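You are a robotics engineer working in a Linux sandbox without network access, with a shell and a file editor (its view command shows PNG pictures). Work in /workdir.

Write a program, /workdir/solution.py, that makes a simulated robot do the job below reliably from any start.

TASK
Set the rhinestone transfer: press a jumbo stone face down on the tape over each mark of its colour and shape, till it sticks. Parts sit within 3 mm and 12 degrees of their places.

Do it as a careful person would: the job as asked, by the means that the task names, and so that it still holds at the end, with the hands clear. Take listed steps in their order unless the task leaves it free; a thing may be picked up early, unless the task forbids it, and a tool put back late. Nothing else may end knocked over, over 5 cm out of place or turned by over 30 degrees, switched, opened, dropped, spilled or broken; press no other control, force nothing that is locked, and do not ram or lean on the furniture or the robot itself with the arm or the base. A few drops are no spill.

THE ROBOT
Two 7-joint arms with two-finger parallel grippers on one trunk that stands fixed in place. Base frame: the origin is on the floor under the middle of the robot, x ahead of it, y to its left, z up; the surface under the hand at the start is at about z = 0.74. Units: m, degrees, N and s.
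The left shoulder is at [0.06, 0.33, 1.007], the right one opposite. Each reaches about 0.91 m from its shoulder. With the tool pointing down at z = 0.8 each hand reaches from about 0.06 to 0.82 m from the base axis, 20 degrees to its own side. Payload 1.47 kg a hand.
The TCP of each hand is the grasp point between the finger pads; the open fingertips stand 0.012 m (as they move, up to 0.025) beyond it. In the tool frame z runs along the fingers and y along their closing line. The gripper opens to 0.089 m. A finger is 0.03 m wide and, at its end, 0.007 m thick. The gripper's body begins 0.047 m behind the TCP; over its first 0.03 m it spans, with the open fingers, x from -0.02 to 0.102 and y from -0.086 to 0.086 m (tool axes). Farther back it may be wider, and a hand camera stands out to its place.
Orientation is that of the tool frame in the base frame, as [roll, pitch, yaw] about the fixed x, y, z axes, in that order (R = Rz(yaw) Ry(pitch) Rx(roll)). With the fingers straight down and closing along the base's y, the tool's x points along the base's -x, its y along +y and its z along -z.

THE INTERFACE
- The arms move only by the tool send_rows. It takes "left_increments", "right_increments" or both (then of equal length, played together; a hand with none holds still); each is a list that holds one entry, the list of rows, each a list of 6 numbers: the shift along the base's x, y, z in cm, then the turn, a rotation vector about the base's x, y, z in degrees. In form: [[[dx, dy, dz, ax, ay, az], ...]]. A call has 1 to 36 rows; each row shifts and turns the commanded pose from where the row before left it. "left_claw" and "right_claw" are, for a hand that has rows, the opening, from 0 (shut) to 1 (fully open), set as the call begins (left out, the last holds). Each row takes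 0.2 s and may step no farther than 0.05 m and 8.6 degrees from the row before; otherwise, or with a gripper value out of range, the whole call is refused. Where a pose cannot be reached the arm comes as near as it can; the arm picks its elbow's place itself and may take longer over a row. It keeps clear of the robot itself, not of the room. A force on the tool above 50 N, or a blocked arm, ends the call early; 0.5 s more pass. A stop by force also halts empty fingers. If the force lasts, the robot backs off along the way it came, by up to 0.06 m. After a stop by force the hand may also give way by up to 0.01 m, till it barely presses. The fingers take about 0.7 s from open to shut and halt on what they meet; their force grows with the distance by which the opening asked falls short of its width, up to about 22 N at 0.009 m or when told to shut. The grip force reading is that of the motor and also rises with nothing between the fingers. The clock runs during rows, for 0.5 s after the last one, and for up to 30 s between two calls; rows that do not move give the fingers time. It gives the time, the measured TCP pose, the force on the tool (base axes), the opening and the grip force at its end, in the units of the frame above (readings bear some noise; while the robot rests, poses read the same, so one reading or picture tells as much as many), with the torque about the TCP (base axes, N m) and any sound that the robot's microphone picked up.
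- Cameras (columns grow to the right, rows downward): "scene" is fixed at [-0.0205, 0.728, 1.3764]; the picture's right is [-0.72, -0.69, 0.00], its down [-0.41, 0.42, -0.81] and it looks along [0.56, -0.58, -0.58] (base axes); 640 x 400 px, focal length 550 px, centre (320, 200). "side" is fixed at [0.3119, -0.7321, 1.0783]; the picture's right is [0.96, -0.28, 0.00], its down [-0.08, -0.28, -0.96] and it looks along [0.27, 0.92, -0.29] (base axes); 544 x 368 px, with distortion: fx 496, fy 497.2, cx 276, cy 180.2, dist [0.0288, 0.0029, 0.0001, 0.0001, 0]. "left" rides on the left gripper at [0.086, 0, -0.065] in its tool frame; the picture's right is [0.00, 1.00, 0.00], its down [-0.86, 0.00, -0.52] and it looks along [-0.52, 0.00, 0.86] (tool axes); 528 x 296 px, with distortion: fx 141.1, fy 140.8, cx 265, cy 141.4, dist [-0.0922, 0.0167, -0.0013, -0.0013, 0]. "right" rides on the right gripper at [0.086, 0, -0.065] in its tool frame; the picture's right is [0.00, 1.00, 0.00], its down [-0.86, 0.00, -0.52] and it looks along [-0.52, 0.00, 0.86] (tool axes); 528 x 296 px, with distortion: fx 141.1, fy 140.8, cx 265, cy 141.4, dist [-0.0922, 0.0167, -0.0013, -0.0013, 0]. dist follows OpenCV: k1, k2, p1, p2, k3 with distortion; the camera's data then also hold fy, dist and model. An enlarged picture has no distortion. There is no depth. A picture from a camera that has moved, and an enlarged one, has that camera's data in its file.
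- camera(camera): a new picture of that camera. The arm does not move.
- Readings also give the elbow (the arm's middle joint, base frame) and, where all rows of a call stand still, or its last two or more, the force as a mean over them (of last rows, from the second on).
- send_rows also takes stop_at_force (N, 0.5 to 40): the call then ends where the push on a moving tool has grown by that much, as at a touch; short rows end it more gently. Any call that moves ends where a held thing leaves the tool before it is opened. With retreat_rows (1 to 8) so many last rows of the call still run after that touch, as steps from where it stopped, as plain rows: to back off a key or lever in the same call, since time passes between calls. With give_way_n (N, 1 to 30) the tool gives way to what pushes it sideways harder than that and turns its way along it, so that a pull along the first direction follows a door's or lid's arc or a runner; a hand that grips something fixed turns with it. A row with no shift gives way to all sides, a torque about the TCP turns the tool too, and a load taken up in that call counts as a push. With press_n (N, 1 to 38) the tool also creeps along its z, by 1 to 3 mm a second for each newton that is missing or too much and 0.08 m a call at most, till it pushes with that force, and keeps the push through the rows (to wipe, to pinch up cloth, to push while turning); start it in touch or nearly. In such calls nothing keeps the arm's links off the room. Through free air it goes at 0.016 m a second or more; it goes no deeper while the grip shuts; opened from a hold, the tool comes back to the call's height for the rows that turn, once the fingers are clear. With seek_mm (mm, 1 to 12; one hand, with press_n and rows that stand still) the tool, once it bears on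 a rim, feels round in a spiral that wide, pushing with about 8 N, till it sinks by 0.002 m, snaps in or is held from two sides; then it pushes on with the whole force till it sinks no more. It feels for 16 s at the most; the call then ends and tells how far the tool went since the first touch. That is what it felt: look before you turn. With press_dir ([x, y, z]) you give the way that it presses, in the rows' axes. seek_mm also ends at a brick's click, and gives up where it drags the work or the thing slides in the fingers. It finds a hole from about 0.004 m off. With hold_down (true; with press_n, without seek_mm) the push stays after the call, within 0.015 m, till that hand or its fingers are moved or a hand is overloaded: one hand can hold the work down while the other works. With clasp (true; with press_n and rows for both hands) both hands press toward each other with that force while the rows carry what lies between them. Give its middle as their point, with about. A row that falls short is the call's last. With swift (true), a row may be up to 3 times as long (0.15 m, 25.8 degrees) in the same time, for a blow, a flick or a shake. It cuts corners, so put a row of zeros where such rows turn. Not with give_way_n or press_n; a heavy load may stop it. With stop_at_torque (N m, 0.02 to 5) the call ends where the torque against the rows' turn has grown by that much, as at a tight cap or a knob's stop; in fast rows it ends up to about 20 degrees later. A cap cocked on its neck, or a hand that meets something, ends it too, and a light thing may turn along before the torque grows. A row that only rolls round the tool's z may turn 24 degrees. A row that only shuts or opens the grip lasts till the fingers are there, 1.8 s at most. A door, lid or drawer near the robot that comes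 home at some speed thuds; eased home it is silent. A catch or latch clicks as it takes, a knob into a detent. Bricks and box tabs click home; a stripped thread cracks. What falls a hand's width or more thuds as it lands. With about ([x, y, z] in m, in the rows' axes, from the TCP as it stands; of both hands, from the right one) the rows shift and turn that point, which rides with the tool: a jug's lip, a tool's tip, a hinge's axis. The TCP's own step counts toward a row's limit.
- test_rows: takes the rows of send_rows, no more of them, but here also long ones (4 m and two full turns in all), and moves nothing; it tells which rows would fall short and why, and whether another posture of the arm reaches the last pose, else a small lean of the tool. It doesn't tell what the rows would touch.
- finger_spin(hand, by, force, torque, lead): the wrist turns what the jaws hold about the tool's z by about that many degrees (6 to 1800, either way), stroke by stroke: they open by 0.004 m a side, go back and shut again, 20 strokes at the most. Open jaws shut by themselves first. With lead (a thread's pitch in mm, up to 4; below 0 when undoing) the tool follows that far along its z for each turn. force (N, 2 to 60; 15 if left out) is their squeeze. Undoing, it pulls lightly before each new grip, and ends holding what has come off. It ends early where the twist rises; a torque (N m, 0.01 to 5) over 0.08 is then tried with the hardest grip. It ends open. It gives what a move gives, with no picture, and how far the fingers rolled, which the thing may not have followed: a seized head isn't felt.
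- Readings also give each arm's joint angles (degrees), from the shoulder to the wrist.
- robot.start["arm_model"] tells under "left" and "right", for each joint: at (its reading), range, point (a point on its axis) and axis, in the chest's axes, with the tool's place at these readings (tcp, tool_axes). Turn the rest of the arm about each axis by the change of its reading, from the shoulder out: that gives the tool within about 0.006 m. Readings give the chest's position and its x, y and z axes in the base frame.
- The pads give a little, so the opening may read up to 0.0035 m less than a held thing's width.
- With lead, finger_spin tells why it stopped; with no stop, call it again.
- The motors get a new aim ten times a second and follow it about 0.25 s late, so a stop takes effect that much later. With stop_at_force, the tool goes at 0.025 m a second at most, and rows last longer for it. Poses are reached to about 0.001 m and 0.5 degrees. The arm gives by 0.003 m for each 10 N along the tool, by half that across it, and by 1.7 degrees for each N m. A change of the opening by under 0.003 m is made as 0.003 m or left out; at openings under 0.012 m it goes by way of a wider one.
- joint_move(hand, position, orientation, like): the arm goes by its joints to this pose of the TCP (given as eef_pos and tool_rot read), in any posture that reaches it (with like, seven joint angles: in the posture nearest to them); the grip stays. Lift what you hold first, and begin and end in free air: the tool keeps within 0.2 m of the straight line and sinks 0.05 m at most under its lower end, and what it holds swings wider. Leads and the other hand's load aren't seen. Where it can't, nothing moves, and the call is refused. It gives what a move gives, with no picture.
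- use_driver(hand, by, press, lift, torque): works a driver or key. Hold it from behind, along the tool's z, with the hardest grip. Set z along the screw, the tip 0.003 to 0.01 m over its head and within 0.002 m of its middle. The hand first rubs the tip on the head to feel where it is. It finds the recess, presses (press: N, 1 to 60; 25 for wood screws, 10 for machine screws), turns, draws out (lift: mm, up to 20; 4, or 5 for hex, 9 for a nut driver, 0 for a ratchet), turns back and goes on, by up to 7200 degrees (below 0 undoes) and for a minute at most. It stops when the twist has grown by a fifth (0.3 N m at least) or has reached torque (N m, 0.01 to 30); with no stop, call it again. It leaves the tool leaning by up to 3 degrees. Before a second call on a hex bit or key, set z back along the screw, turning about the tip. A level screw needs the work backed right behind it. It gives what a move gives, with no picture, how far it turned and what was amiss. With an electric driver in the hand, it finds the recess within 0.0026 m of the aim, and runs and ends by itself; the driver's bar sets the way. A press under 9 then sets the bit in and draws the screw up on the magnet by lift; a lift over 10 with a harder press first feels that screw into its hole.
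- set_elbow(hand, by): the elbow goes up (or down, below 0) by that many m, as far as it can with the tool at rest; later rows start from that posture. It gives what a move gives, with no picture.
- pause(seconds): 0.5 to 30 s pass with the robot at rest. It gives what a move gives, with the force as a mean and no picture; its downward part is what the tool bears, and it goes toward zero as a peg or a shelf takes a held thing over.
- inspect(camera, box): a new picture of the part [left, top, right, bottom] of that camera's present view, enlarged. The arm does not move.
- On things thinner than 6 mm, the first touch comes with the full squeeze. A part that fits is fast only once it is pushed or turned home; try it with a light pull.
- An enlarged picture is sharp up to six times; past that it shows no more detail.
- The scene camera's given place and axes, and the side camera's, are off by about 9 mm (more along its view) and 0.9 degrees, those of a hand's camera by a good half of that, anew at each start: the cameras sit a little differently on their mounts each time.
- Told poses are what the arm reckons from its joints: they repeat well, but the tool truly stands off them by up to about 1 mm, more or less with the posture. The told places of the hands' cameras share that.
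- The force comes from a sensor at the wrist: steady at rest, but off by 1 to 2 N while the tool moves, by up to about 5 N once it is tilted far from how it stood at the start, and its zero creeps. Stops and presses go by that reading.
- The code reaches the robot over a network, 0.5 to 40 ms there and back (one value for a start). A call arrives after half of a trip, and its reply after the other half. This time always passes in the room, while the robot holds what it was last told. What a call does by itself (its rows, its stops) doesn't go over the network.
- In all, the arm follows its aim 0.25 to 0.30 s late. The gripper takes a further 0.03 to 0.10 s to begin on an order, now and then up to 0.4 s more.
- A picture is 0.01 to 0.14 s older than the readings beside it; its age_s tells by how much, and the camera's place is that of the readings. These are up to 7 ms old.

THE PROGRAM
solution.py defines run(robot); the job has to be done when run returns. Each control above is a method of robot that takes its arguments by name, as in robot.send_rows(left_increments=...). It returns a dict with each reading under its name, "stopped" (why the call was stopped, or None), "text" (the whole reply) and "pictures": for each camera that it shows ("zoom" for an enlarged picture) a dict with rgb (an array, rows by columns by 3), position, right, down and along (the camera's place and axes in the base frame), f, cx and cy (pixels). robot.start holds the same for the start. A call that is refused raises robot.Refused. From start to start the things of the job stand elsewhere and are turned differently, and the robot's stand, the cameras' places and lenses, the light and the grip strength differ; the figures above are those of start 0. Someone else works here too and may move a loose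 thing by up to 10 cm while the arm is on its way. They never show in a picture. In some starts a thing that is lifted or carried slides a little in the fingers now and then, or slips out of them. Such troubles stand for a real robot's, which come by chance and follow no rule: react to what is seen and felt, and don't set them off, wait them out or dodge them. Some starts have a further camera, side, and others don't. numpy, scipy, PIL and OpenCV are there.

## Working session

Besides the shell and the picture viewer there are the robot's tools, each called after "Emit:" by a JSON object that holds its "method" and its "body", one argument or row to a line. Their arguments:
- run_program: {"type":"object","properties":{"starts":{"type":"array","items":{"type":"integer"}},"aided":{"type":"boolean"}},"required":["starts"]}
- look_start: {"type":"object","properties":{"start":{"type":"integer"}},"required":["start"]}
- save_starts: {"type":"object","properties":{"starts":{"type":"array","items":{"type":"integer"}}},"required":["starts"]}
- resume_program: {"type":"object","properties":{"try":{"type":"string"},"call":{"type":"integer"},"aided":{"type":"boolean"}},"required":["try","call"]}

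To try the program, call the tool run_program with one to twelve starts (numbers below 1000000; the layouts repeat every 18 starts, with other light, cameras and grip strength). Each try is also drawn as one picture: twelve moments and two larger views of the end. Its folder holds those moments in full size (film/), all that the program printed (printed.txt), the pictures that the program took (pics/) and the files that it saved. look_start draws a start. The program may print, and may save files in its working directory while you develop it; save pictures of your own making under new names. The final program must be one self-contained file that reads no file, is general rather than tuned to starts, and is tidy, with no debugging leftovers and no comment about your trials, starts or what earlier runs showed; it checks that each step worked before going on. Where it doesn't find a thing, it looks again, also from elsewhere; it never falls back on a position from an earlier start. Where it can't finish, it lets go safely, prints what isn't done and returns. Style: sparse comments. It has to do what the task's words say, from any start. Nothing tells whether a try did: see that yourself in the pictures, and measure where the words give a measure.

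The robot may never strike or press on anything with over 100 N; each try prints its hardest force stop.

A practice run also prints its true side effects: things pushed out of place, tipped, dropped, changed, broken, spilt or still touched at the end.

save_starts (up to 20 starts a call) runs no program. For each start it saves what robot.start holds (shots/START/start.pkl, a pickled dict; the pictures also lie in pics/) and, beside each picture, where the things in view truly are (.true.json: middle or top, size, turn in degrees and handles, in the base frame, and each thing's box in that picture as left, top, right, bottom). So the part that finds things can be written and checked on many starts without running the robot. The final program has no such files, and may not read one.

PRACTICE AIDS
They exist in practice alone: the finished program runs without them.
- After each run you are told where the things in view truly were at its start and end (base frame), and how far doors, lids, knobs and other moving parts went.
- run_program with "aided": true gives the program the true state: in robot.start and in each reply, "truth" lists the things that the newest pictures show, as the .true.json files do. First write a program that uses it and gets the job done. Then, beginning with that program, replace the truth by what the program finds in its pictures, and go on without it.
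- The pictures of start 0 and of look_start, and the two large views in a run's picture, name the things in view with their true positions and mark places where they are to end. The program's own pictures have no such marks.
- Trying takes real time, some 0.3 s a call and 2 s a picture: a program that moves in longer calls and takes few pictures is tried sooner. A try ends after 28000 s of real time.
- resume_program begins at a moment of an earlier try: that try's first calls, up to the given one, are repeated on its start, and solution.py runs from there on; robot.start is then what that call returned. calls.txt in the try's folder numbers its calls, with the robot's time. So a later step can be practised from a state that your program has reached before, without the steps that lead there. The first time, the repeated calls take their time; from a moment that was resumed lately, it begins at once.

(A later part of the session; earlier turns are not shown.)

```bash
cd /workdir && sed -n 1,420p solution.py
```

```text
"""Sets the rhinestone transfer: a stone of the right colour and shape on every mark of the sheet."""
from dataclasses import dataclass, field, replace

import cv2
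import numpy as np
from scipy import ndimage, optimize
from scipy.spatial.transform import Rotation

# The parts (m). Hues are bearings of (red, blue) against green, in the order of the instruction card.
TABLE_Z, BOARD_Z = 0.74, 0.752
SHEET_SIZE, FRAME = np.array([0.226, 0.186]), 0.007
STONE_R, STONE_H, DROP_HALF = 0.010, 0.009, np.array([0.014, 0.009])
LOOSE_Z, SET_Z = TABLE_Z + STONE_H, BOARD_Z + STONE_H
HUES = {"blue": 110, "orange": -40, "green": -145, "purple": 55}
SHAPES = ("round", "drop")
MOST_OFF, MOST_TURNED = 0.003, 12

# The gripper and how it is used (m, degrees, N).
TIP, FINGER_HALF, FINGER_THICK, FULL_OPENING = 0.025, 0.015, 0.0075, 0.0887
LOOK_OPENING, WIDE_SLACK, NARROW_SLACK = 0.03, 0.01, 0.0045
BITE, RELEASE_GAP = 0.0055, 0.0012
CARRY_Z, LOOK_Z, HIGH_Z = 0.785, 0.83, 1.0
SLIGHT_LEAN, HEEL_LEAN, MOST_LEAN = 5, 6, 50
TOUCH, PRESS = 1.6, 4
DOWN = Rotation.from_euler("y", 180, degrees=True)


class Trouble(Exception):
    """A step did not work out."""


def unit(degrees):
    a = np.radians(degrees)
    return np.stack([np.cos(a), np.sin(a)], -1)


def turn(points, degrees):
    c, s = unit(degrees)
    return np.asarray(points) @ np.array([[c, s], [-s, c]])


def bearing(v):
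    return np.degrees(np.arctan2(v[1], v[0]))


def wrap(degrees):
    return (degrees + 180) % 360 - 180


def at(xy, z):
    xy = np.asarray(xy, float)
    return np.concatenate([xy, np.broadcast_to(z, xy.shape[:-1])[..., None]], -1)


def norm(v):
    return np.linalg.norm(v, axis=-1)


# ---------------------------------------------------------------- pictures

class View:
    """A hand camera's picture; `fix` (turn, shift in camera axes) corrects the camera's told place."""

    def __init__(self, picture, tool, opening, fix, cast):
        self.picture, self.tool, self.opening = picture, tool, opening
        self.image = np.log(picture["rgb"].astype(np.float32) + 12) - np.float32(cast)
        self.mount(fix)

    def mount(self, fix):
        p = self.picture
        told = Rotation.from_matrix(np.array([p["right"], p["down"], p["along"]]).T)
        self.axes = (told * Rotation.from_rotvec(fix[:3])).as_matrix()
        self.eye = p["position"] + told.apply(fix[3:])

    def pixels(self, points):
        p = self.picture
        q = (points - self.eye) @ self.axes
        depth = np.maximum(q[..., 2], 1e-3)
        x, y = np.clip(q[..., 0] / depth, -9, 9), np.clip(q[..., 1] / depth, -9, 9)
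        if "dist" in p:
            k1, k2, p1, p2, k3 = p["dist"]
            r2 = x * x + y * y
            s = 1 + r2 * (k1 + r2 * (k2 + r2 * k3))
            x, y = x * s + 2 * p1 * x * y + p2 * (r2 + 2 * x * x), y * s + p1 * (r2 + 2 * y * y) + 2 * p2 * x * y
        return np.stack([p["f"] * x + p["cx"], p.get("fy", p["f"]) * y + p["cy"]], -1)

    def onto(self, ray, z):
        """Where rays, given in camera axes, meet the level z."""
        d = ray @ self.axes.T
        return self.eye[:2] + d[..., :2] * ((z - self.eye[2]) / d[..., 2:])

    def middle(self, z):
        p = self.picture
        rows, columns = self.image.shape[:2]
        return self.onto(np.array([columns / 2 - p["cx"], rows / 2 - p["cy"], p["f"]]), z)

    def hidden(self, points):
        """True where the camera's own gripper may cover a point."""
        origin, axes = self.tool
        eye, d = (self.eye - origin) @ axes, (points - self.eye) @ axes
        hit = eye + d * ((eye[0] - 0.021) / np.maximum(-d[..., :1], 1e-6))
        aside, height = np.abs(hit[..., 1]) - self.opening / 2, hit[..., 2]
        fingers = aside < np.interp(height, [-0.04, -0.022, 0.016], [0.045, 0.018, 0.009])
        return (height < -0.04) | (fingers & (height < 0.023 - 0.13 * self.opening))

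    def sample(self, points):
        """Log colours at an array of points, and which of them lie in the picture."""
        uv = self.pixels(points).astype(np.float32) - 0.5
        rows, columns = self.image.shape[:2]
        inside = (uv[..., 0] > 0) & (uv[..., 0] < columns - 1) & (uv[..., 1] > 0) & (uv[..., 1] < rows - 1)
        return cv2.remap(self.image, uv[..., 0], uv[..., 1], cv2.INTER_LINEAR, None, cv2.BORDER_REPLICATE), inside

    def plan(self, grid, z):
        """The picture as seen from straight above on the level z, and where it is valid."""
        points = at(grid.xy, z)
        colours, inside = self.sample(points)
        return colours, inside & ~self.hidden(points)


class Grid:
    """A level raster; rows run along its x, columns along its y."""

    def __init__(self, centre, half, step, yaw=0.0):
        self.centre, self.step, self.yaw = np.array(centre, float), step, yaw
        self.middle = np.round(np.broadcast_to(half, 2) / step).astype(int)
        self.xy = self.place(np.moveaxis(np.indices(2 * self.middle + 1), 0, -1))

    def place(self, index):
        return self.centre + turn((np.asarray(index) - self.middle) * self.step, self.yaw)

    def read(self, layer, xy):
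        index = (turn(xy - self.centre, -self.yaw) / self.step + self.middle).astype(np.float32)
        flat = index.reshape(-1, index.shape[-2], 2)
        values = cv2.remap(layer, flat[..., 1], flat[..., 0], cv2.INTER_LINEAR, None, cv2.BORDER_REPLICATE)
        return values.reshape(index.shape[:-1] + layer.shape[2:])


def peak(score):
    return np.unravel_index(np.argmax(score), score.shape)


def chroma(colours):
    """Red and blue against green."""
    return colours[..., ::2] - colours[..., 1:2]


# ---------------------------------------------------------------- the board

def spot_sheet(view, size):
    """The light sheet in its dark frame: place and yaw (up to a half turn), or None."""
    grid = Grid((0.55, 0), (0.45, 0.6), 0.0015)
    colours, valid = view.plan(grid, BOARD_Z)
    grey = colours.max(-1)
    for limit in np.percentile(grey[valid], 70) - np.array([0.7, 0.5, 0.9, 0.35]):
        light = ((grey > limit) & valid).astype(np.uint8)
        for outline in cv2.findContours(light, cv2.RETR_LIST, cv2.CHAIN_APPROX_SIMPLE)[0]:
            centre, sides, angle = cv2.minAreaRect(outline[..., ::-1].copy())
            if norm(np.sort(sides)[::-1] * grid.step - size) < 0.025:
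                pose = fit_sheet(view, [*grid.place(centre), angle + 90 * (sides[1] > sides[0])], size, 0.012, 0.005)
                if pose is not None:
                    return pose
    return None


def sheet_outline(size):
    """Points along the sheet's edges in its own axes, and their outward normals."""
    along = np.linspace(-0.46, 0.46, 24)[:, None]
    normals = np.round(unit(np.array([0, 90, 180, 270])))
    points = [(n / 2 + along * n[::-1]) * size for n in normals]
    return np.concatenate(points), np.repeat(normals, len(along), 0)


def trace_sheet(view, pose, size, reach):
    """Rays to the sheet's edge where it shows within `reach`, their normals, and the normals of all places tried."""
    points, normals = sheet_outline(size)
    offsets = np.arange(-reach - 0.003, reach + 0.003, 0.0002)
    line = at(pose[:2] + turn(points[:, None] + normals[:, None] * offsets[:, None], pose[2]), BOARD_Z)
    colours, inside = view.sample(line)
    usable = (inside & ~view.hidden(line)).all(1)
    grey = np.exp(colours).mean(-1)
    fall = -ndimage.gaussian_filter1d(grey, 3, axis=1, order=1)
    contrast = np.pad(grey[:, :-25] / grey[:, 25:], ((0, 0), (12, 13)))
    each, k = np.arange(len(line)), np.argmax(fall * (contrast > 1.6), 1)
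    found = usable & (contrast[each, k] > 1.6)
    rays = (line[each, k] - view.eye) @ view.axes
    return rays[found], normals[found], normals[usable]


def edge_errors(view, rays, normals, pose, size):
    local = turn(view.onto(rays, BOARD_Z) - pose[:2], -pose[2])
    return (local * normals).sum(1) - np.abs(normals) @ size / 2


def fit_sheet(view, pose, size, reach, tolerance=0.0015):
    """The sheet's pose refined on one picture, as far as its edges are in view; None if they are not there."""
    pose = start = np.array(pose, float)
    for span in (reach, 2 * tolerance):
        rays, normals, tried = trace_sheet(view, pose, size, span)
        in_view = np.abs(tried).sum(0) >= 8
        used = np.abs(normals) @ in_view > 0
        rays, normals = rays[used], normals[used]
        pose = optimize.least_squares(
            lambda p: np.r_[edge_errors(view, rays, normals, p, size), (p - start) * [0.05, 0.05, 2e-4]] * 1e3,
            pose, loss="soft_l1", f_scale=0.5, x_scale=[1e-3, 1e-3, 0.5]).x
    support = np.abs(normals[np.abs(edge_errors(view, rays, normals, pose, size)) < tolerance]).sum(0)
    return pose if support.sum() > 20 and (support >= 0.5 * np.abs(tried).sum(0))[in_view].all() else None


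def adjust(views, pose, size):
    """The camera's correction, the sheet's pose and size that fit these views, and the worst view's misfit."""
    spread = np.array([0.01] * 3 + [0.005] * 3 + [1, 1, 100, 0.005, 0.005])
    start = guess = np.r_[np.zeros(6), pose, size]

    def errors(p):
        for view in views:
            view.mount(p[:6])
        return [edge_errors(view, *trace[:2], p[6:9], p[9:]) * 1e3 for view, trace in zip(views, traces)]

    for reach in (0.02, 0.005, 0.002):
        traces = [trace_sheet(view, guess[6:9], guess[9:], reach) for view in views]
        guess = optimize.least_squares(lambda p: np.r_[np.concatenate(errors(p)), (p - start) / spread], guess,
                                       loss="cauchy", f_scale=reach * 150, x_scale=np.minimum(spread, 0.01)).x
        misfit = max(np.percentile(np.abs(e), 70) if len(e) > 15 else np.inf for e in errors(guess))
    return guess[:6], guess[6:9], guess[9:], misfit / 1e3


def colour_cast(views, pose, size):
    points, normals = sheet_outline(size)
    margin = at(pose[:2] + turn(points - 0.003 * normals, pose[2]), BOARD_Z)[None]
    white = np.median(np.concatenate([colours[inside] for colours, inside in (v.sample(margin) for v in views)]), 0)
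    return white - white[1]


def past_board(xy, pose):
    """How far outside the board a point lies; below 0 on it."""
    return (np.abs(turn(xy - pose[:2], -pose[2])) - SHEET_SIZE / 2 - FRAME).max(-1)


# ---------------------------------------------------------------- stones and marks

@dataclass(eq=False)
class Spot:
    """A stone (z is the height of its back) or a mark; `kind` is colour and shape, `angle` where a drop points."""
    kind: tuple
    xy: np.ndarray
    angle: float
    z: float = 0.0
    score: float = 0.0
    eye: np.ndarray = None
    failures: int = 0

    @property
    def name(self):
        return "%s %s" % self.kind

    @property
    def is_round(self):
        return self.kind[1] == "round"

    @property
    def rim(self):
        return self.xy + turn(outline(self.kind[1])[0], self.angle)

    def pinch(self, yaws):
        """For each yaw of the hand: the point midway between the pads' contacts, and the width there."""
        across = unit(yaws + 90) @ self.rim.T
        return (self.rim[across.argmin(-1)] + self.rim[across.argmax(-1)]) / 2, np.ptp(across, axis=-1)

    def on_level(self, z):
        """The same sighting, taken to lie on another level."""
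        stretch = (z - self.eye[2]) / (self.z - self.eye[2])
        return replace(self, xy=self.eye[:2] + (self.xy - self.eye[:2]) * stretch, z=z)

    def into(self, frame):
        """In the axes of a frame given as x, y, yaw."""
        return replace(self, xy=turn(self.xy - frame[:2], -frame[2]), angle=self.angle - frame[2])

    def out_of(self, frame):
        return replace(self, xy=frame[:2] + turn(self.xy, frame[2]), angle=self.angle + frame[2])


def outline(shape):
    """Points round a stone's girdle and their outward normals."""
    t = np.radians(np.linspace(0, 360, 32, endpoint=False) + 5.6)
    if shape == "round":
        points = STONE_R * np.c_[np.cos(t), np.sin(t)]
    else:
        t = t + 0.35 * np.sin(t)
        points = np.c_[np.cos(t), np.sin(t) * np.sin(t / 2) / 0.77] * DROP_HALF
    normals = turn(np.roll(points, -1, 0) - np.roll(points, 1, 0), -90)
    return points, normals / norm(normals)[:, None]


def unlike(a, b):
    """Colour distance that makes little of shadows."""
    d = a - b
    return np.sqrt((chroma(d) ** 2).sum(-1) + (0.5 * d.mean(-1)) ** 2)


def colour_name(tint):
    name = min(HUES, key=lambda n: abs(wrap(bearing(tint) - HUES[n])))
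    return name if norm(tint) > 0.12 and abs(wrap(bearing(tint) - HUES[name])) < 35 else None


def back_edge(band):
    """How well an outline parts a plain back from the ring round it."""
    inner, outer = band(0.6, -0.0011), band(0.6, 0.0011)
    back = inner.mean(-2, keepdims=True)
    return (np.sqrt(unlike(outer, inner) + 0.05) - 0.22 - 0.7 * unlike(inner, back)).mean(-1)


def mark_edge(band):
    """How well an outline parts a mark's dark border from the tape."""
    inner, outer = band(1.15, -0.0008), band(1.15, 0.0011)
    step = outer.min(-1) - inner.min(-1)
    return (step / (abs(step) + 0.2)).mean(-1)


def match(grid, smooth, xy, shape, measure, reach):
    """Place, angle and score of the outline near xy that does best by this measure."""
    points, normals = outline(shape)
    angle, step, swing = 0.0, 0.0007, 15.0
    shifts, turns = round(reach / step), np.arange(24)

    def band(scale, offset):
        probes = np.stack([turn(points * scale + normals * offset, a) for a in angles])
        return grid.read(smooth, probes[:, None] + places[:, None])

    for _ in range(4):
        places = xy + step * (np.indices([2 * shifts + 1] * 2).reshape(2, -1).T - shifts)
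        angles = [0.0] if shape == "round" else angle + swing * turns
        score = measure(band)
        a, p = peak(score)
        xy, angle = places[p], angles[a]
        shifts, turns, step, swing = 2, np.arange(-2, 3), step / 2.2, swing / 2.2
    return xy, angle, float(score.max())


def identify(grid, colours, xy, measure, reach, shapes=SHAPES):
    """The stone or mark near xy, with its shape and colour."""
    smooth = cv2.GaussianBlur(colours, None, 0.0003 / grid.step)
    (xy, angle, score), shape = max(((match(grid, smooth, xy, s, measure, reach), s) for s in shapes),
                                    key=lambda m: m[0][2])
    tints = chroma(grid.read(smooth, xy + turn(outline(shape)[0] * 0.82, angle)))
    tint = tints.mean(0)
    even = np.mean(tints @ tint > 0.25 * tint @ tint) > 0.7
    return Spot((colour_name(tint) if even else None, shape), xy, angle, score=score)


def study(view, xy, z, measure=back_edge, reach=0.002, shapes=SHAPES):
    grid = Grid(xy, 0.019 + reach, 0.00025)
    return replace(identify(grid, view.plan(grid, z)[0], xy, measure, reach, shapes), z=z, eye=view.eye)


def find_stones(view, grid, z):
    """Face-down stones near the level z: a plain grey back ringed by the stone's colour."""
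    colours, valid = view.plan(grid, z)
    smooth = cv2.GaussianBlur(colours, None, 0.0006 / grid.step)
    core = cv2.GaussianBlur(colours, None, 0.0016 / grid.step)
    margin = ndimage.distance_transform_edt(np.pad(valid, 1))[1:-1, 1:-1] * grid.step
    rows, columns = np.nonzero((norm(chroma(core)) < 0.2) & (margin > 0.0095))

    def around(radius, count):
        steps = np.round(unit(np.arange(count) * 360 / count) * radius / grid.step).astype(int)
        return smooth[rows + steps[:, :1], columns + steps[:, 1:]]

    ring, middle = around(0.008, 12), core[rows, columns]
    score = (np.sort(np.minimum(unlike(ring, middle), 0.6), 0)[1:7].mean(0) - unlike(around(0.0035, 6), middle).mean(0)
             - 0.5 * norm(chroma(middle))) * (norm(chroma(ring.mean(0) - middle)) > 0.06)
    stones, places = [], grid.xy[rows, columns]
    while len(score) and score.max() > 0.15:
        xy = places[np.argmax(score)]
        score[norm(places - xy) < 0.012] = 0
        stones.append(study(view, xy, z))
    return [s for s in stones if s.score > 0.3]


def merge(sightings):
    """One stone for each cluster of sightings: its height is where their rays meet, its score their number."""
    clusters = []
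    for s in sorted(sightings, key=lambda s: -s.score):
        home = next((c for c in clusters if norm(c[0].xy - s.xy) < 0.011), None)
        clusters.append([s]) if home is None else home.append(s)
    stones = []
    for cluster in clusters:
        kinds = [s.kind for s in cluster if s.kind[0]]
        if not kinds:
            continue
        kind = max(kinds, key=kinds.count)
        levels = cluster[0].z + np.arange(-0.008, 0.016, 0.00025)
        scatter = [np.var([s.on_level(z).xy for s in cluster], axis=0).sum() for z in levels]
        z = levels[np.argmin(scatter + 1e-3 * (levels - cluster[0].z) ** 2)]
        z = next((level for level in (LOOSE_Z, SET_Z) if abs(z - level) < 0.002), z)
        if LOOSE_Z - 0.005 < z < SET_Z + 0.007:
            angle = bearing(sum(unit(s.angle) * s.score for s in cluster if s.kind[1] == kind[1]))
            stones.append(Spot(kind, np.median([s.on_level(z).xy for s in cluster], 0), angle, z, len(cluster)))
    return stones


def find_marks(sights):
    """The sheet's marks in its own axes, from pairs of a view and the sheet's pose."""
    grid = Grid((0, 0), SHEET_SIZE / 2, 0.0004)
    plans = [view.plan(Grid(pose[:2], SHEET_SIZE / 2, grid.step, pose[2]), BOARD_Z) for view, pose in sights]
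    weights = [valid[..., None] * np.exp(4 * norm(chroma(c)) - 2 * c.mean(-1))[..., None] for c, valid in plans]
    colours = sum(w * c for w, (c, _) in zip(weights, plans)) / (sum(weights) + 1e-20)
    tinted = cv2.GaussianBlur(np.minimum(norm(chroma(colours)), 0.15), None, 0.005 / grid.step)
    marks = []
    while tinted.max() > 0.08:
        xy = grid.place(peak(tinted))
        marks.append(identify(grid, colours, xy, mark_edge, 0.005))
        tinted[norm(grid.xy - (marks[-1].xy + xy) / 2) < 0.017] = 0
    return [m for m in marks if m.score > 0.42 and m.kind[0]]


# ---------------------------------------------------------------- room for the hand

YAWS = np.arange(0, 360, 4.0)
AHEADS = np.linspace(-0.008, 0.008, 9)
# Corners of the fingers, the knuckles and the camera, in tool axes from the fingertips.
HAND = np.array([(x, side * y, z) for x, y, z in ((0.015, 0.025, 0), (-0.015, 0.025, 0), (0.02, 0.06, -0.05),
```

```bash
cd /workdir && sed -n 420,830p solution.py
```

```text
HAND = np.array([(x, side * y, z) for x, y, z in ((0.015, 0.025, 0), (-0.015, 0.025, 0), (0.02, 0.06, -0.05),
                                                  (-0.02, 0.06, -0.05), (0.105, 0.03, -0.07)) for side in (1, -1)])


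def squeeze(value, comfortable, scale):
    """A cost that sets in below a comfortable value."""
    return (np.maximum(comfortable - value, 0) / scale) ** 2


def finger_room(points, spot, yaws, aheads, slack):
    """Gap from the fingers round a stone to the points, for each yaw and each place of it along the pads."""
    middles, widths = spot.pinch(yaws)
    near = points[norm(points - spot.xy) < 0.05] - middles[:, None]
    swept = slack / 2 + FINGER_THICK
    along = np.abs(np.einsum("ypk,yk->yp", near, unit(yaws))[:, None] + aheads[:, None]) - FINGER_HALF
    across = np.abs(np.einsum("ypk,yk->yp", near, unit(yaws + 90))) - widths[:, None] / 2
    across = np.abs(across - swept / 2)[:, None] - swept / 2
    gap = np.hypot(np.maximum(along, 0), np.maximum(across, 0)) + np.minimum(np.maximum(along, across), 0)
    return gap.min(-1, initial=0.02)


def rims(spots):
    return np.concatenate([np.zeros((0, 2))] + [s.rim for s in spots])


def askew(spot, yaws):
    """Degrees by which the pads miss a drop's long axis."""
    return np.abs(wrap(2 * (yaws - spot.angle))) / 2 * (not spot.is_round)


def setting_order(marks):
    """Colour by colour, the longest row first, and so that the fingers keep the most room."""
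    def row(a, b):
        return [m for m in marks if m.kind == a.kind and abs((m.xy - a.xy) @ unit(bearing(b.xy - a.xy) + 90)) < 0.002]

    def room(mark):
        others = rims(m for m in left if m is not mark)
        return finger_room(others, mark, YAWS[askew(mark, YAWS) < 20], AHEADS, NARROW_SLACK).max()

    def later(mark):
        stem = max((row(a, b) for a in marks for b in marks if a.kind == b.kind == mark.kind), key=len)
        return list(HUES).index(mark.kind[0]), mark not in stem

    stage = {mark: later(mark) for mark in marks}
    left, order = list(marks), []
    while left:
        order.insert(0, max(left, key=lambda m: (stage[m], room(m))))
        left.remove(order[0])
    return order


class Table:
    """Where the table is bare, and where wide things stand that may be tall."""

    def __init__(self, views, board):
        self.grid = Grid((0.55, 0), (0.45, 0.7), 0.003)
        self.wood = np.median(np.concatenate([chroma(c[valid]) for c, valid in
                                              (view.plan(self.grid, TABLE_Z) for view in views)]), 0)
        bare, seen = self.votes(views, self.grid, TABLE_Z)
        covered = ndimage.median_filter(bare <= seen / 2, 3) & (past_board(self.grid.xy, board) > 0.01)
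        wide = round(0.14 / self.grid.step) | 1
        solid = ndimage.median_filter(covered, 9, mode="nearest")
        cores = ndimage.uniform_filter(np.float32(solid), wide, mode="nearest") > 0.96
        tall = ndimage.maximum_filter(cores, wide) & solid
        self.free = ndimage.distance_transform_edt(~covered) * self.grid.step
        inward = ndimage.distance_transform_edt(tall) - ndimage.distance_transform_edt(~tall)
        self.inward = np.float32(inward * self.grid.step)

    def is_wood(self, colours):
        along, across = np.moveaxis(turn(chroma(colours), -bearing(self.wood)) / norm(self.wood), -1, 0)
        return (along > 0.6) & (along < 2.2) & (np.abs(across) < 0.2 + 0.15 * along)

    def votes(self, views, grid, z):
        plans = [view.plan(grid, z) for view in views]
        return sum(valid & self.is_wood(c) for c, valid in plans), sum(valid.astype(int) for _, valid in plans)

    def clutter(self, views, stone):
        """Points of whatever lies round a stone on the table."""
        grid = Grid(stone.xy, 0.05, 0.001)
        bare, seen = self.votes(views, grid, stone.z)
        points = grid.xy[ndimage.binary_opening((bare == 0) & (seen > 0), iterations=2)]
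        return points[norm(points[:, None] - (stone.xy + 0.5 * (stone.rim - stone.xy))).min(1, initial=1) > 0.0095]

    def is_tall(self, xy):
        return self.grid.read(self.inward, xy[None])[0] > 0

    def overhang(self, poses):
        """How far the hand reaches over tall things; these slope back, so its higher parts may do so more."""
        corners = np.array([pose.corners for pose in poses])
        return (self.grid.read(self.inward, corners[..., :2]) - 0.35 * (corners[..., 2] - BOARD_Z)).max(1)


# ---------------------------------------------------------------- the arms

@dataclass
class Pose:
    """`tip` lies between the fingertips. At yaw 0 the camera is on the robot's side; `lean` tips the fingers."""
    tip: np.ndarray
    yaw: float
    lean: np.ndarray = field(default_factory=lambda: np.zeros(2))

    @property
    def rotation(self):
        lean = Rotation.from_rotvec([self.lean[1], -self.lean[0], 0], degrees=True)
        return lean * Rotation.from_euler("z", self.yaw, degrees=True) * DOWN

    @property
    def tcp(self):
        return self.tip - self.rotation.apply([0, 0, TIP])

    @property
    def frame(self):
        return np.array([*self.tip[:2], self.yaw])

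    @property
    def corners(self):
        return self.tip + self.rotation.apply(HAND)

    def depth(self, ahead):
        """How far under a stone's back the tip may go, and how much of the stone's side the pads then cover."""
        rise = ahead * np.sin(np.radians(self.lean @ unit(self.yaw)))
        heel = FINGER_HALF * np.sin(np.radians(norm(self.lean)))
        depth = np.minimum(BITE + rise, STONE_H - 0.001 - heel)
        return depth, depth - rise

    def at_height(self, z):
        return replace(self, tip=at(self.tip[:2], z))

    def at_least(self, z):
        return self.at_height(max(z, self.tip[2]))

    def toward(self, other, t):
        return Pose(self.tip + t * (other.tip - self.tip), self.yaw + t * (other.yaw - self.yaw),
                    self.lean + t * (other.lean - self.lean))


class Arm:
    def __init__(self, robot, hand):
        self.robot, self.hand, self.reading = robot, hand, robot.start
        self.side = 1 if hand == "left" else -1
        model = robot.start["arm_model"][hand]
        joints = np.array(model["point"])
        self.shoulder = joints[0] + robot.start["chest position"]
        self.span = norm(joints[3] - joints[0]) + norm(joints[4] - joints[3]) - 0.014
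        self.wrist_back = (model["tcp"] - joints[5]) @ np.array(model["tool_axes"])[2] + TIP
        self.wrist_aside = np.sqrt(norm(model["tcp"] - joints[5]) ** 2 - (self.wrist_back - TIP) ** 2)
        self.lens, self.start_tool = robot.start["pictures"][hand], self.tool
        self.fix, self.cast, self.sheet_size = np.zeros(6), np.zeros(3), SHEET_SIZE
        self.aim = self.pose

    @property
    def tool(self):
        axes = Rotation.from_euler("xyz", self.reading[self.hand + "_tool_rot"], degrees=True).as_matrix()
        return np.array(self.reading[self.hand + "_eef_pos"]), axes

    @property
    def pose(self):
        origin, axes = self.tool
        z = axes[:, 2]
        lean = unit(bearing(z)) * np.degrees(np.arctan2(norm(z[:2]), -z[2]))
        forward = -(Pose(origin, 0, -lean).rotation * DOWN.inv()).apply(axes[:, 0])
        return Pose(origin + TIP * z, self.unwound(bearing(forward), origin, 180 + self.joints[6]), lean)

    @property
    def joints(self):
        return self.reading[self.hand + "_joint angles"]

    @property
    def opening(self):
        return self.reading[self.hand + "_opening"]

    @property
    def push(self):
        return self.reading[self.hand + "_wrist_force"][2]

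    def outward(self, xy):
        return bearing(xy[:2] - self.shoulder[:2])

    def unwound(self, yaw, xy, around=180):
        """The yaw, give or take full turns, that lies within the wrist's range there."""
        middle = self.outward(xy) + self.side * around
        return middle + wrap(yaw - middle)

    def swing(self, yaw, xy):
        """The wrist's turn from its stop, 0 to 360 degrees."""
        return self.side * (yaw - self.outward(xy)) % 360

    def posed(self, tip, yaw, along_pads=False):
        """A pose that leans no more than the reach asks for: outward, or only in the plane of the pads."""
        way = unit(self.outward(tip))
        if along_pads:
            way = unit(yaw) * np.copysign(1, unit(yaw) @ way)
        cos, sin = unit(np.arange(MOST_LEAN + 2)).T
        z = at(sin[:, None] * way, -cos)
        wrist = tip - self.wrist_back * z - self.shoulder
        reached = np.hypot((wrist * z).sum(1), norm(np.cross(wrist, z)) - self.wrist_aside) <= self.span
        lean = reached.argmax() if reached.any() else MOST_LEAN + 1
        return Pose(np.array(tip, float), self.unwound(yaw, tip), way * lean)

    def heel_on(self, stone, yaw):
        """A pose so tipped that the shut fingertips bear on this stone's middle and on no other stone."""
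        pose = self.posed(at(stone.xy, CARRY_Z), yaw)
        pose.lean += HEEL_LEAN * unit(yaw) * np.copysign(1, unit(yaw) @ unit(self.outward(stone.xy)))
        along, across = np.clip(turn(pose.lean, -yaw) / 2, -1, 1) * [FINGER_HALF - 0.002, FINGER_THICK - 0.003]
        return replace(pose, tip=at(stone.xy, stone.z) + pose.rotation.apply([-along, across, 0]))

    def plain(self, xy, z, swing=25):
        return self.posed(at(xy, z), self.outward(np.array(xy)) + self.side * swing)

    def lean_for(self, xy):
        return norm(self.plain(xy, CARRY_Z).lean)

    def send(self, rows, opening=None, **options):
        options[self.hand + "_increments"] = [np.asarray(rows, float).tolist()]
        if opening is not None:
            options[self.hand + "_claw"] = min(1.0, opening / FULL_OPENING)
        self.reading = self.robot.send_rows(**options)
        return self.reading["stopped"]

    def rows(self, poses, step):
        rows, before = [], self.aim
        for pose in poses:
            swing = abs(pose.yaw - before.yaw) + norm(pose.lean - before.lean)
            count = int(max(norm(pose.tcp - before.tcp) / step, swing / 8)) + 1
            path = [before.toward(pose, k / count) for k in range(count + 1)]
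            rows += [np.r_[(b.tcp - a.tcp) * 100, (b.rotation * a.rotation.inv()).as_rotvec(degrees=True)]
                     for a, b in zip(path, path[1:])]
            before = pose
        return rows

    def move(self, *poses, opening=None, step=0.035, wait=1):
        rows = self.rows(poses, step) + [np.zeros(6)] * wait
        for k in range(0, len(rows), 36):
            if self.send(rows[k:k + 36], opening):
                self.aim = self.pose
                raise Trouble(f"the {self.hand} arm was stopped: {self.reading['stopped']}")
        goal, pose = poses[-1], self.pose
        self.aim = goal.toward(pose, 0.2)
        if norm(pose.tip - goal.tip) > 0.004 or abs(pose.yaw - goal.yaw) > 3:
            self.aim = pose
            raise Trouble(f"the {self.hand} arm did not get to {goal.tip.round(3)}")

    def lift(self, opening=None):
        self.move(self.aim.at_least(CARRY_Z), opening=opening, step=0.012)

    def park(self):
        """Out of the way, with the elbow up, which keeps the joints far from their stops."""
        rest = self.plain((0.38, self.side * 0.45), HIGH_Z)
        try:
            self.move(self.aim.at_least(HIGH_Z - 0.1), rest, opening=FULL_OPENING)
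            if abs(self.joints[2]) < 25:
                return
        except Trouble:
            if self.aim.tip[2] < HIGH_Z - 0.15:
                raise
        try:
            self.reading = self.robot.joint_move(
                hand=self.hand, position=rest.tcp.tolist(), like=[-15, -25, 0, 130, 0, 70, -150],
                orientation=rest.rotation.as_euler("xyz", degrees=True).tolist())
            self.aim = rest
        except self.robot.Refused as refusal:
            print(f"The {self.hand} arm keeps its posture: {refusal}")

    def feel(self, z, step):
        """Sinks to z or till it touches something, and tells whether it did. A touch in free air does not repeat."""
        before = np.inf
        for _ in range(6):
            depth = self.aim.tip[2] - z
            count = int(np.clip(np.ceil(depth / step), 1, 36))
            stopped = self.send([[0, 0, -depth / count * 100, 0, 0, 0]] * count, stop_at_force=TOUCH)
            self.aim = self.aim.at_height(self.pose.tip[2] if stopped else z)
            if not stopped or before - self.aim.tip[2] < 0.0006:
                break
            before = self.aim.tip[2]
        return bool(stopped)

    def set_fingers(self, opening):
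        self.send([np.zeros(6)] * 3, opening)

    def view(self, picture):
        return View(picture, self.tool, self.opening, self.fix, self.cast)

    def whole(self):
        return self.view(self.robot.camera(camera=self.hand)["pictures"][self.hand])

    def zoom(self, box):
        return self.view(self.robot.inspect(camera=self.hand, box=[int(v) for v in box])["pictures"]["zoom"])

    def look(self, xy, z, radius):
        """An enlarged picture of what lies within `radius` of a point, or of several."""
        origin, axes = self.tool
        points = at(xy + radius * unit(np.arange(0, 360, 30))[:, None], z).reshape(-1, 3)
        start_origin, start_axes = self.start_tool
        uv = self.view(self.lens).pixels(start_origin + (points - origin) @ axes @ start_axes.T)
        limit = np.array(self.lens["rgb"].shape[1::-1])
        low = np.clip(uv.min(0), 0, limit - 30)
        return self.zoom([*low, *np.clip(uv.max(0), low + 30, limit)])

    def tiles(self):
        """Four enlarged pictures of what lies under the hand."""
        size = np.tile(self.lens["rgb"].shape[1::-1], 2)
        return [self.zoom(np.array([u, v, u + 0.32, v + 0.32]) * size) for u in (0.2, 0.48) for v in (0, 0.27)]


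# ---------------------------------------------------------------- the job

@dataclass
class Grip:
    """`ahead` is the stone's place along the pads; a `direct` grip also suits the stone's mark."""
    xy: np.ndarray
    yaw: float
    ahead: float
    slack: float
    room: float
    direct: bool


class Job:
    def __init__(self, robot):
        self.arms = [Arm(robot, hand) for hand in ("left", "right")]
        self.arm = None
        self.board = self.table = None
        self.marks, self.stones, self.failed_grips = [], [], []
        self.placed = {}  # mark: its stone, both in the board's axes
        self.held = None  # in the hand's axes, z from the fingertips
        self.tilt = np.zeros(2)
        self.surveys = 0
        self.unsure = True

    def use(self, arm):
        if self.arm is not None and (self.arm is not arm or abs(arm.joints[2]) > 50):
            self.arm.park()
        self.arm = arm

    def travel(self, goal, opening=None):
        """To a pose at carrying height or above, by a way that keeps the hand off the tall things."""
        arm, start = self.arm, self.arm.aim.at_least(CARRY_Z)

        def overhang(path):
            poses = [p.toward(q, t) for p, q in zip(path, path[1:]) for t in np.linspace(0, 1, 16)]
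            return self.table.overhang(poses).max()

        def cost(path):
            return 50 * max(overhang(path) - allowed, 0) + sum(norm(p.tip - q.tip) for p, q in zip(path, path[1:]))

        allowed = max(overhang([start, start]), overhang([goal, goal]), -0.01) + 0.002
        paths = [[start, goal]]
        if overhang(paths[0]) > allowed:
            swings = [arm.side * (p.yaw - arm.outward(p.tip)) for p in (start, goal)]
            for xy in Grid((0.52, arm.side * 0.1), (0.16, 0.24), 0.08).xy.reshape(-1, 2):
                paths.append([start, *(arm.plain(xy, max(start.tip[2], goal.tip[2]), s) for s in swings), goal])
        arm.move(*min(paths, key=cost), opening=opening)

    # ---- looking

    def find_board(self):
        arm = self.arm
        places = [(x, y * arm.side) for y in (0, 0.15, -0.12) for x in (0.52, 0.63, 0.42)]
        for xy in ([] if self.board is None else [self.board[:2] - [0.02, 0]]) + places:
            arm.move(arm.aim.at_least(HIGH_Z - 0.1), arm.plain(xy, HIGH_Z))
            pose = spot_sheet(arm.look(np.array(xy) + [0.02, 0], BOARD_Z, 0.22), arm.sheet_size)
            if pose is not None:
                if self.board is not None:
                    pose[2] = self.board[2] + wrap(2 * (pose[2] - self.board[2])) / 2
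                self.board = pose
                return
        raise Trouble("the pattern board was not found")

    def track_board(self):
        pose = fit_sheet(self.arm.whole(), self.board, self.arm.sheet_size, 0.006)
        if pose is not None:
            self.board = pose
        return pose is not None

    def calibrate(self, turned):
        """Learns the hand camera's true place and colour cast from the sheet; gives the views of it."""
        arm = self.arm
        for _ in range(3):
            self.find_board()
            views = []
            for height, swing in ((0.17, 30), (0.17, 90), (0.17, 150), (0.05, 120), (0.05, 40)):
                swing += turned
                forward = unit(arm.outward(self.board) + arm.side * swing)
                arm.move(arm.plain(self.board[:2] + 0.03 * forward * (height < 0.1), BOARD_Z + height, swing))
                views.append(arm.look(self.board[:2], BOARD_Z, 0.155))
            fix, pose, size, misfit = adjust(views, self.board, SHEET_SIZE)
            if misfit < 0.0012:
                arm.fix, arm.sheet_size, self.board = fix, size, pose
                arm.cast = arm.cast + colour_cast(views, pose, size)
                return [(View(v.picture, v.tool, v.opening, fix, arm.cast), pose) for v in views]
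        raise Trouble(f"the {arm.hand} camera could not be calibrated")

    def read_sheet(self):
        """Reads the marks and finds the stones; looks again from other sides if there are more stones than marks."""
        sights = []
        for turned in (0, 20, 40):
            for arm in self.arms:
                self.use(arm)
                sights += self.calibrate(turned)
            self.marks = setting_order(find_marks(sights))
            self.survey()
            wanted, found = [m.kind for m in self.marks], [s.kind for s in self.stones if s.score > 1]
            if wanted and all(found.count(kind) <= wanted.count(kind) for kind in wanted):
                return
        if not self.marks:
            raise Trouble("no marks show on the sheet")

    def set_stones(self):
        return [stone.out_of(self.board) for stone in self.placed.values()]

    def stones_in(self, views, grid=None):
```

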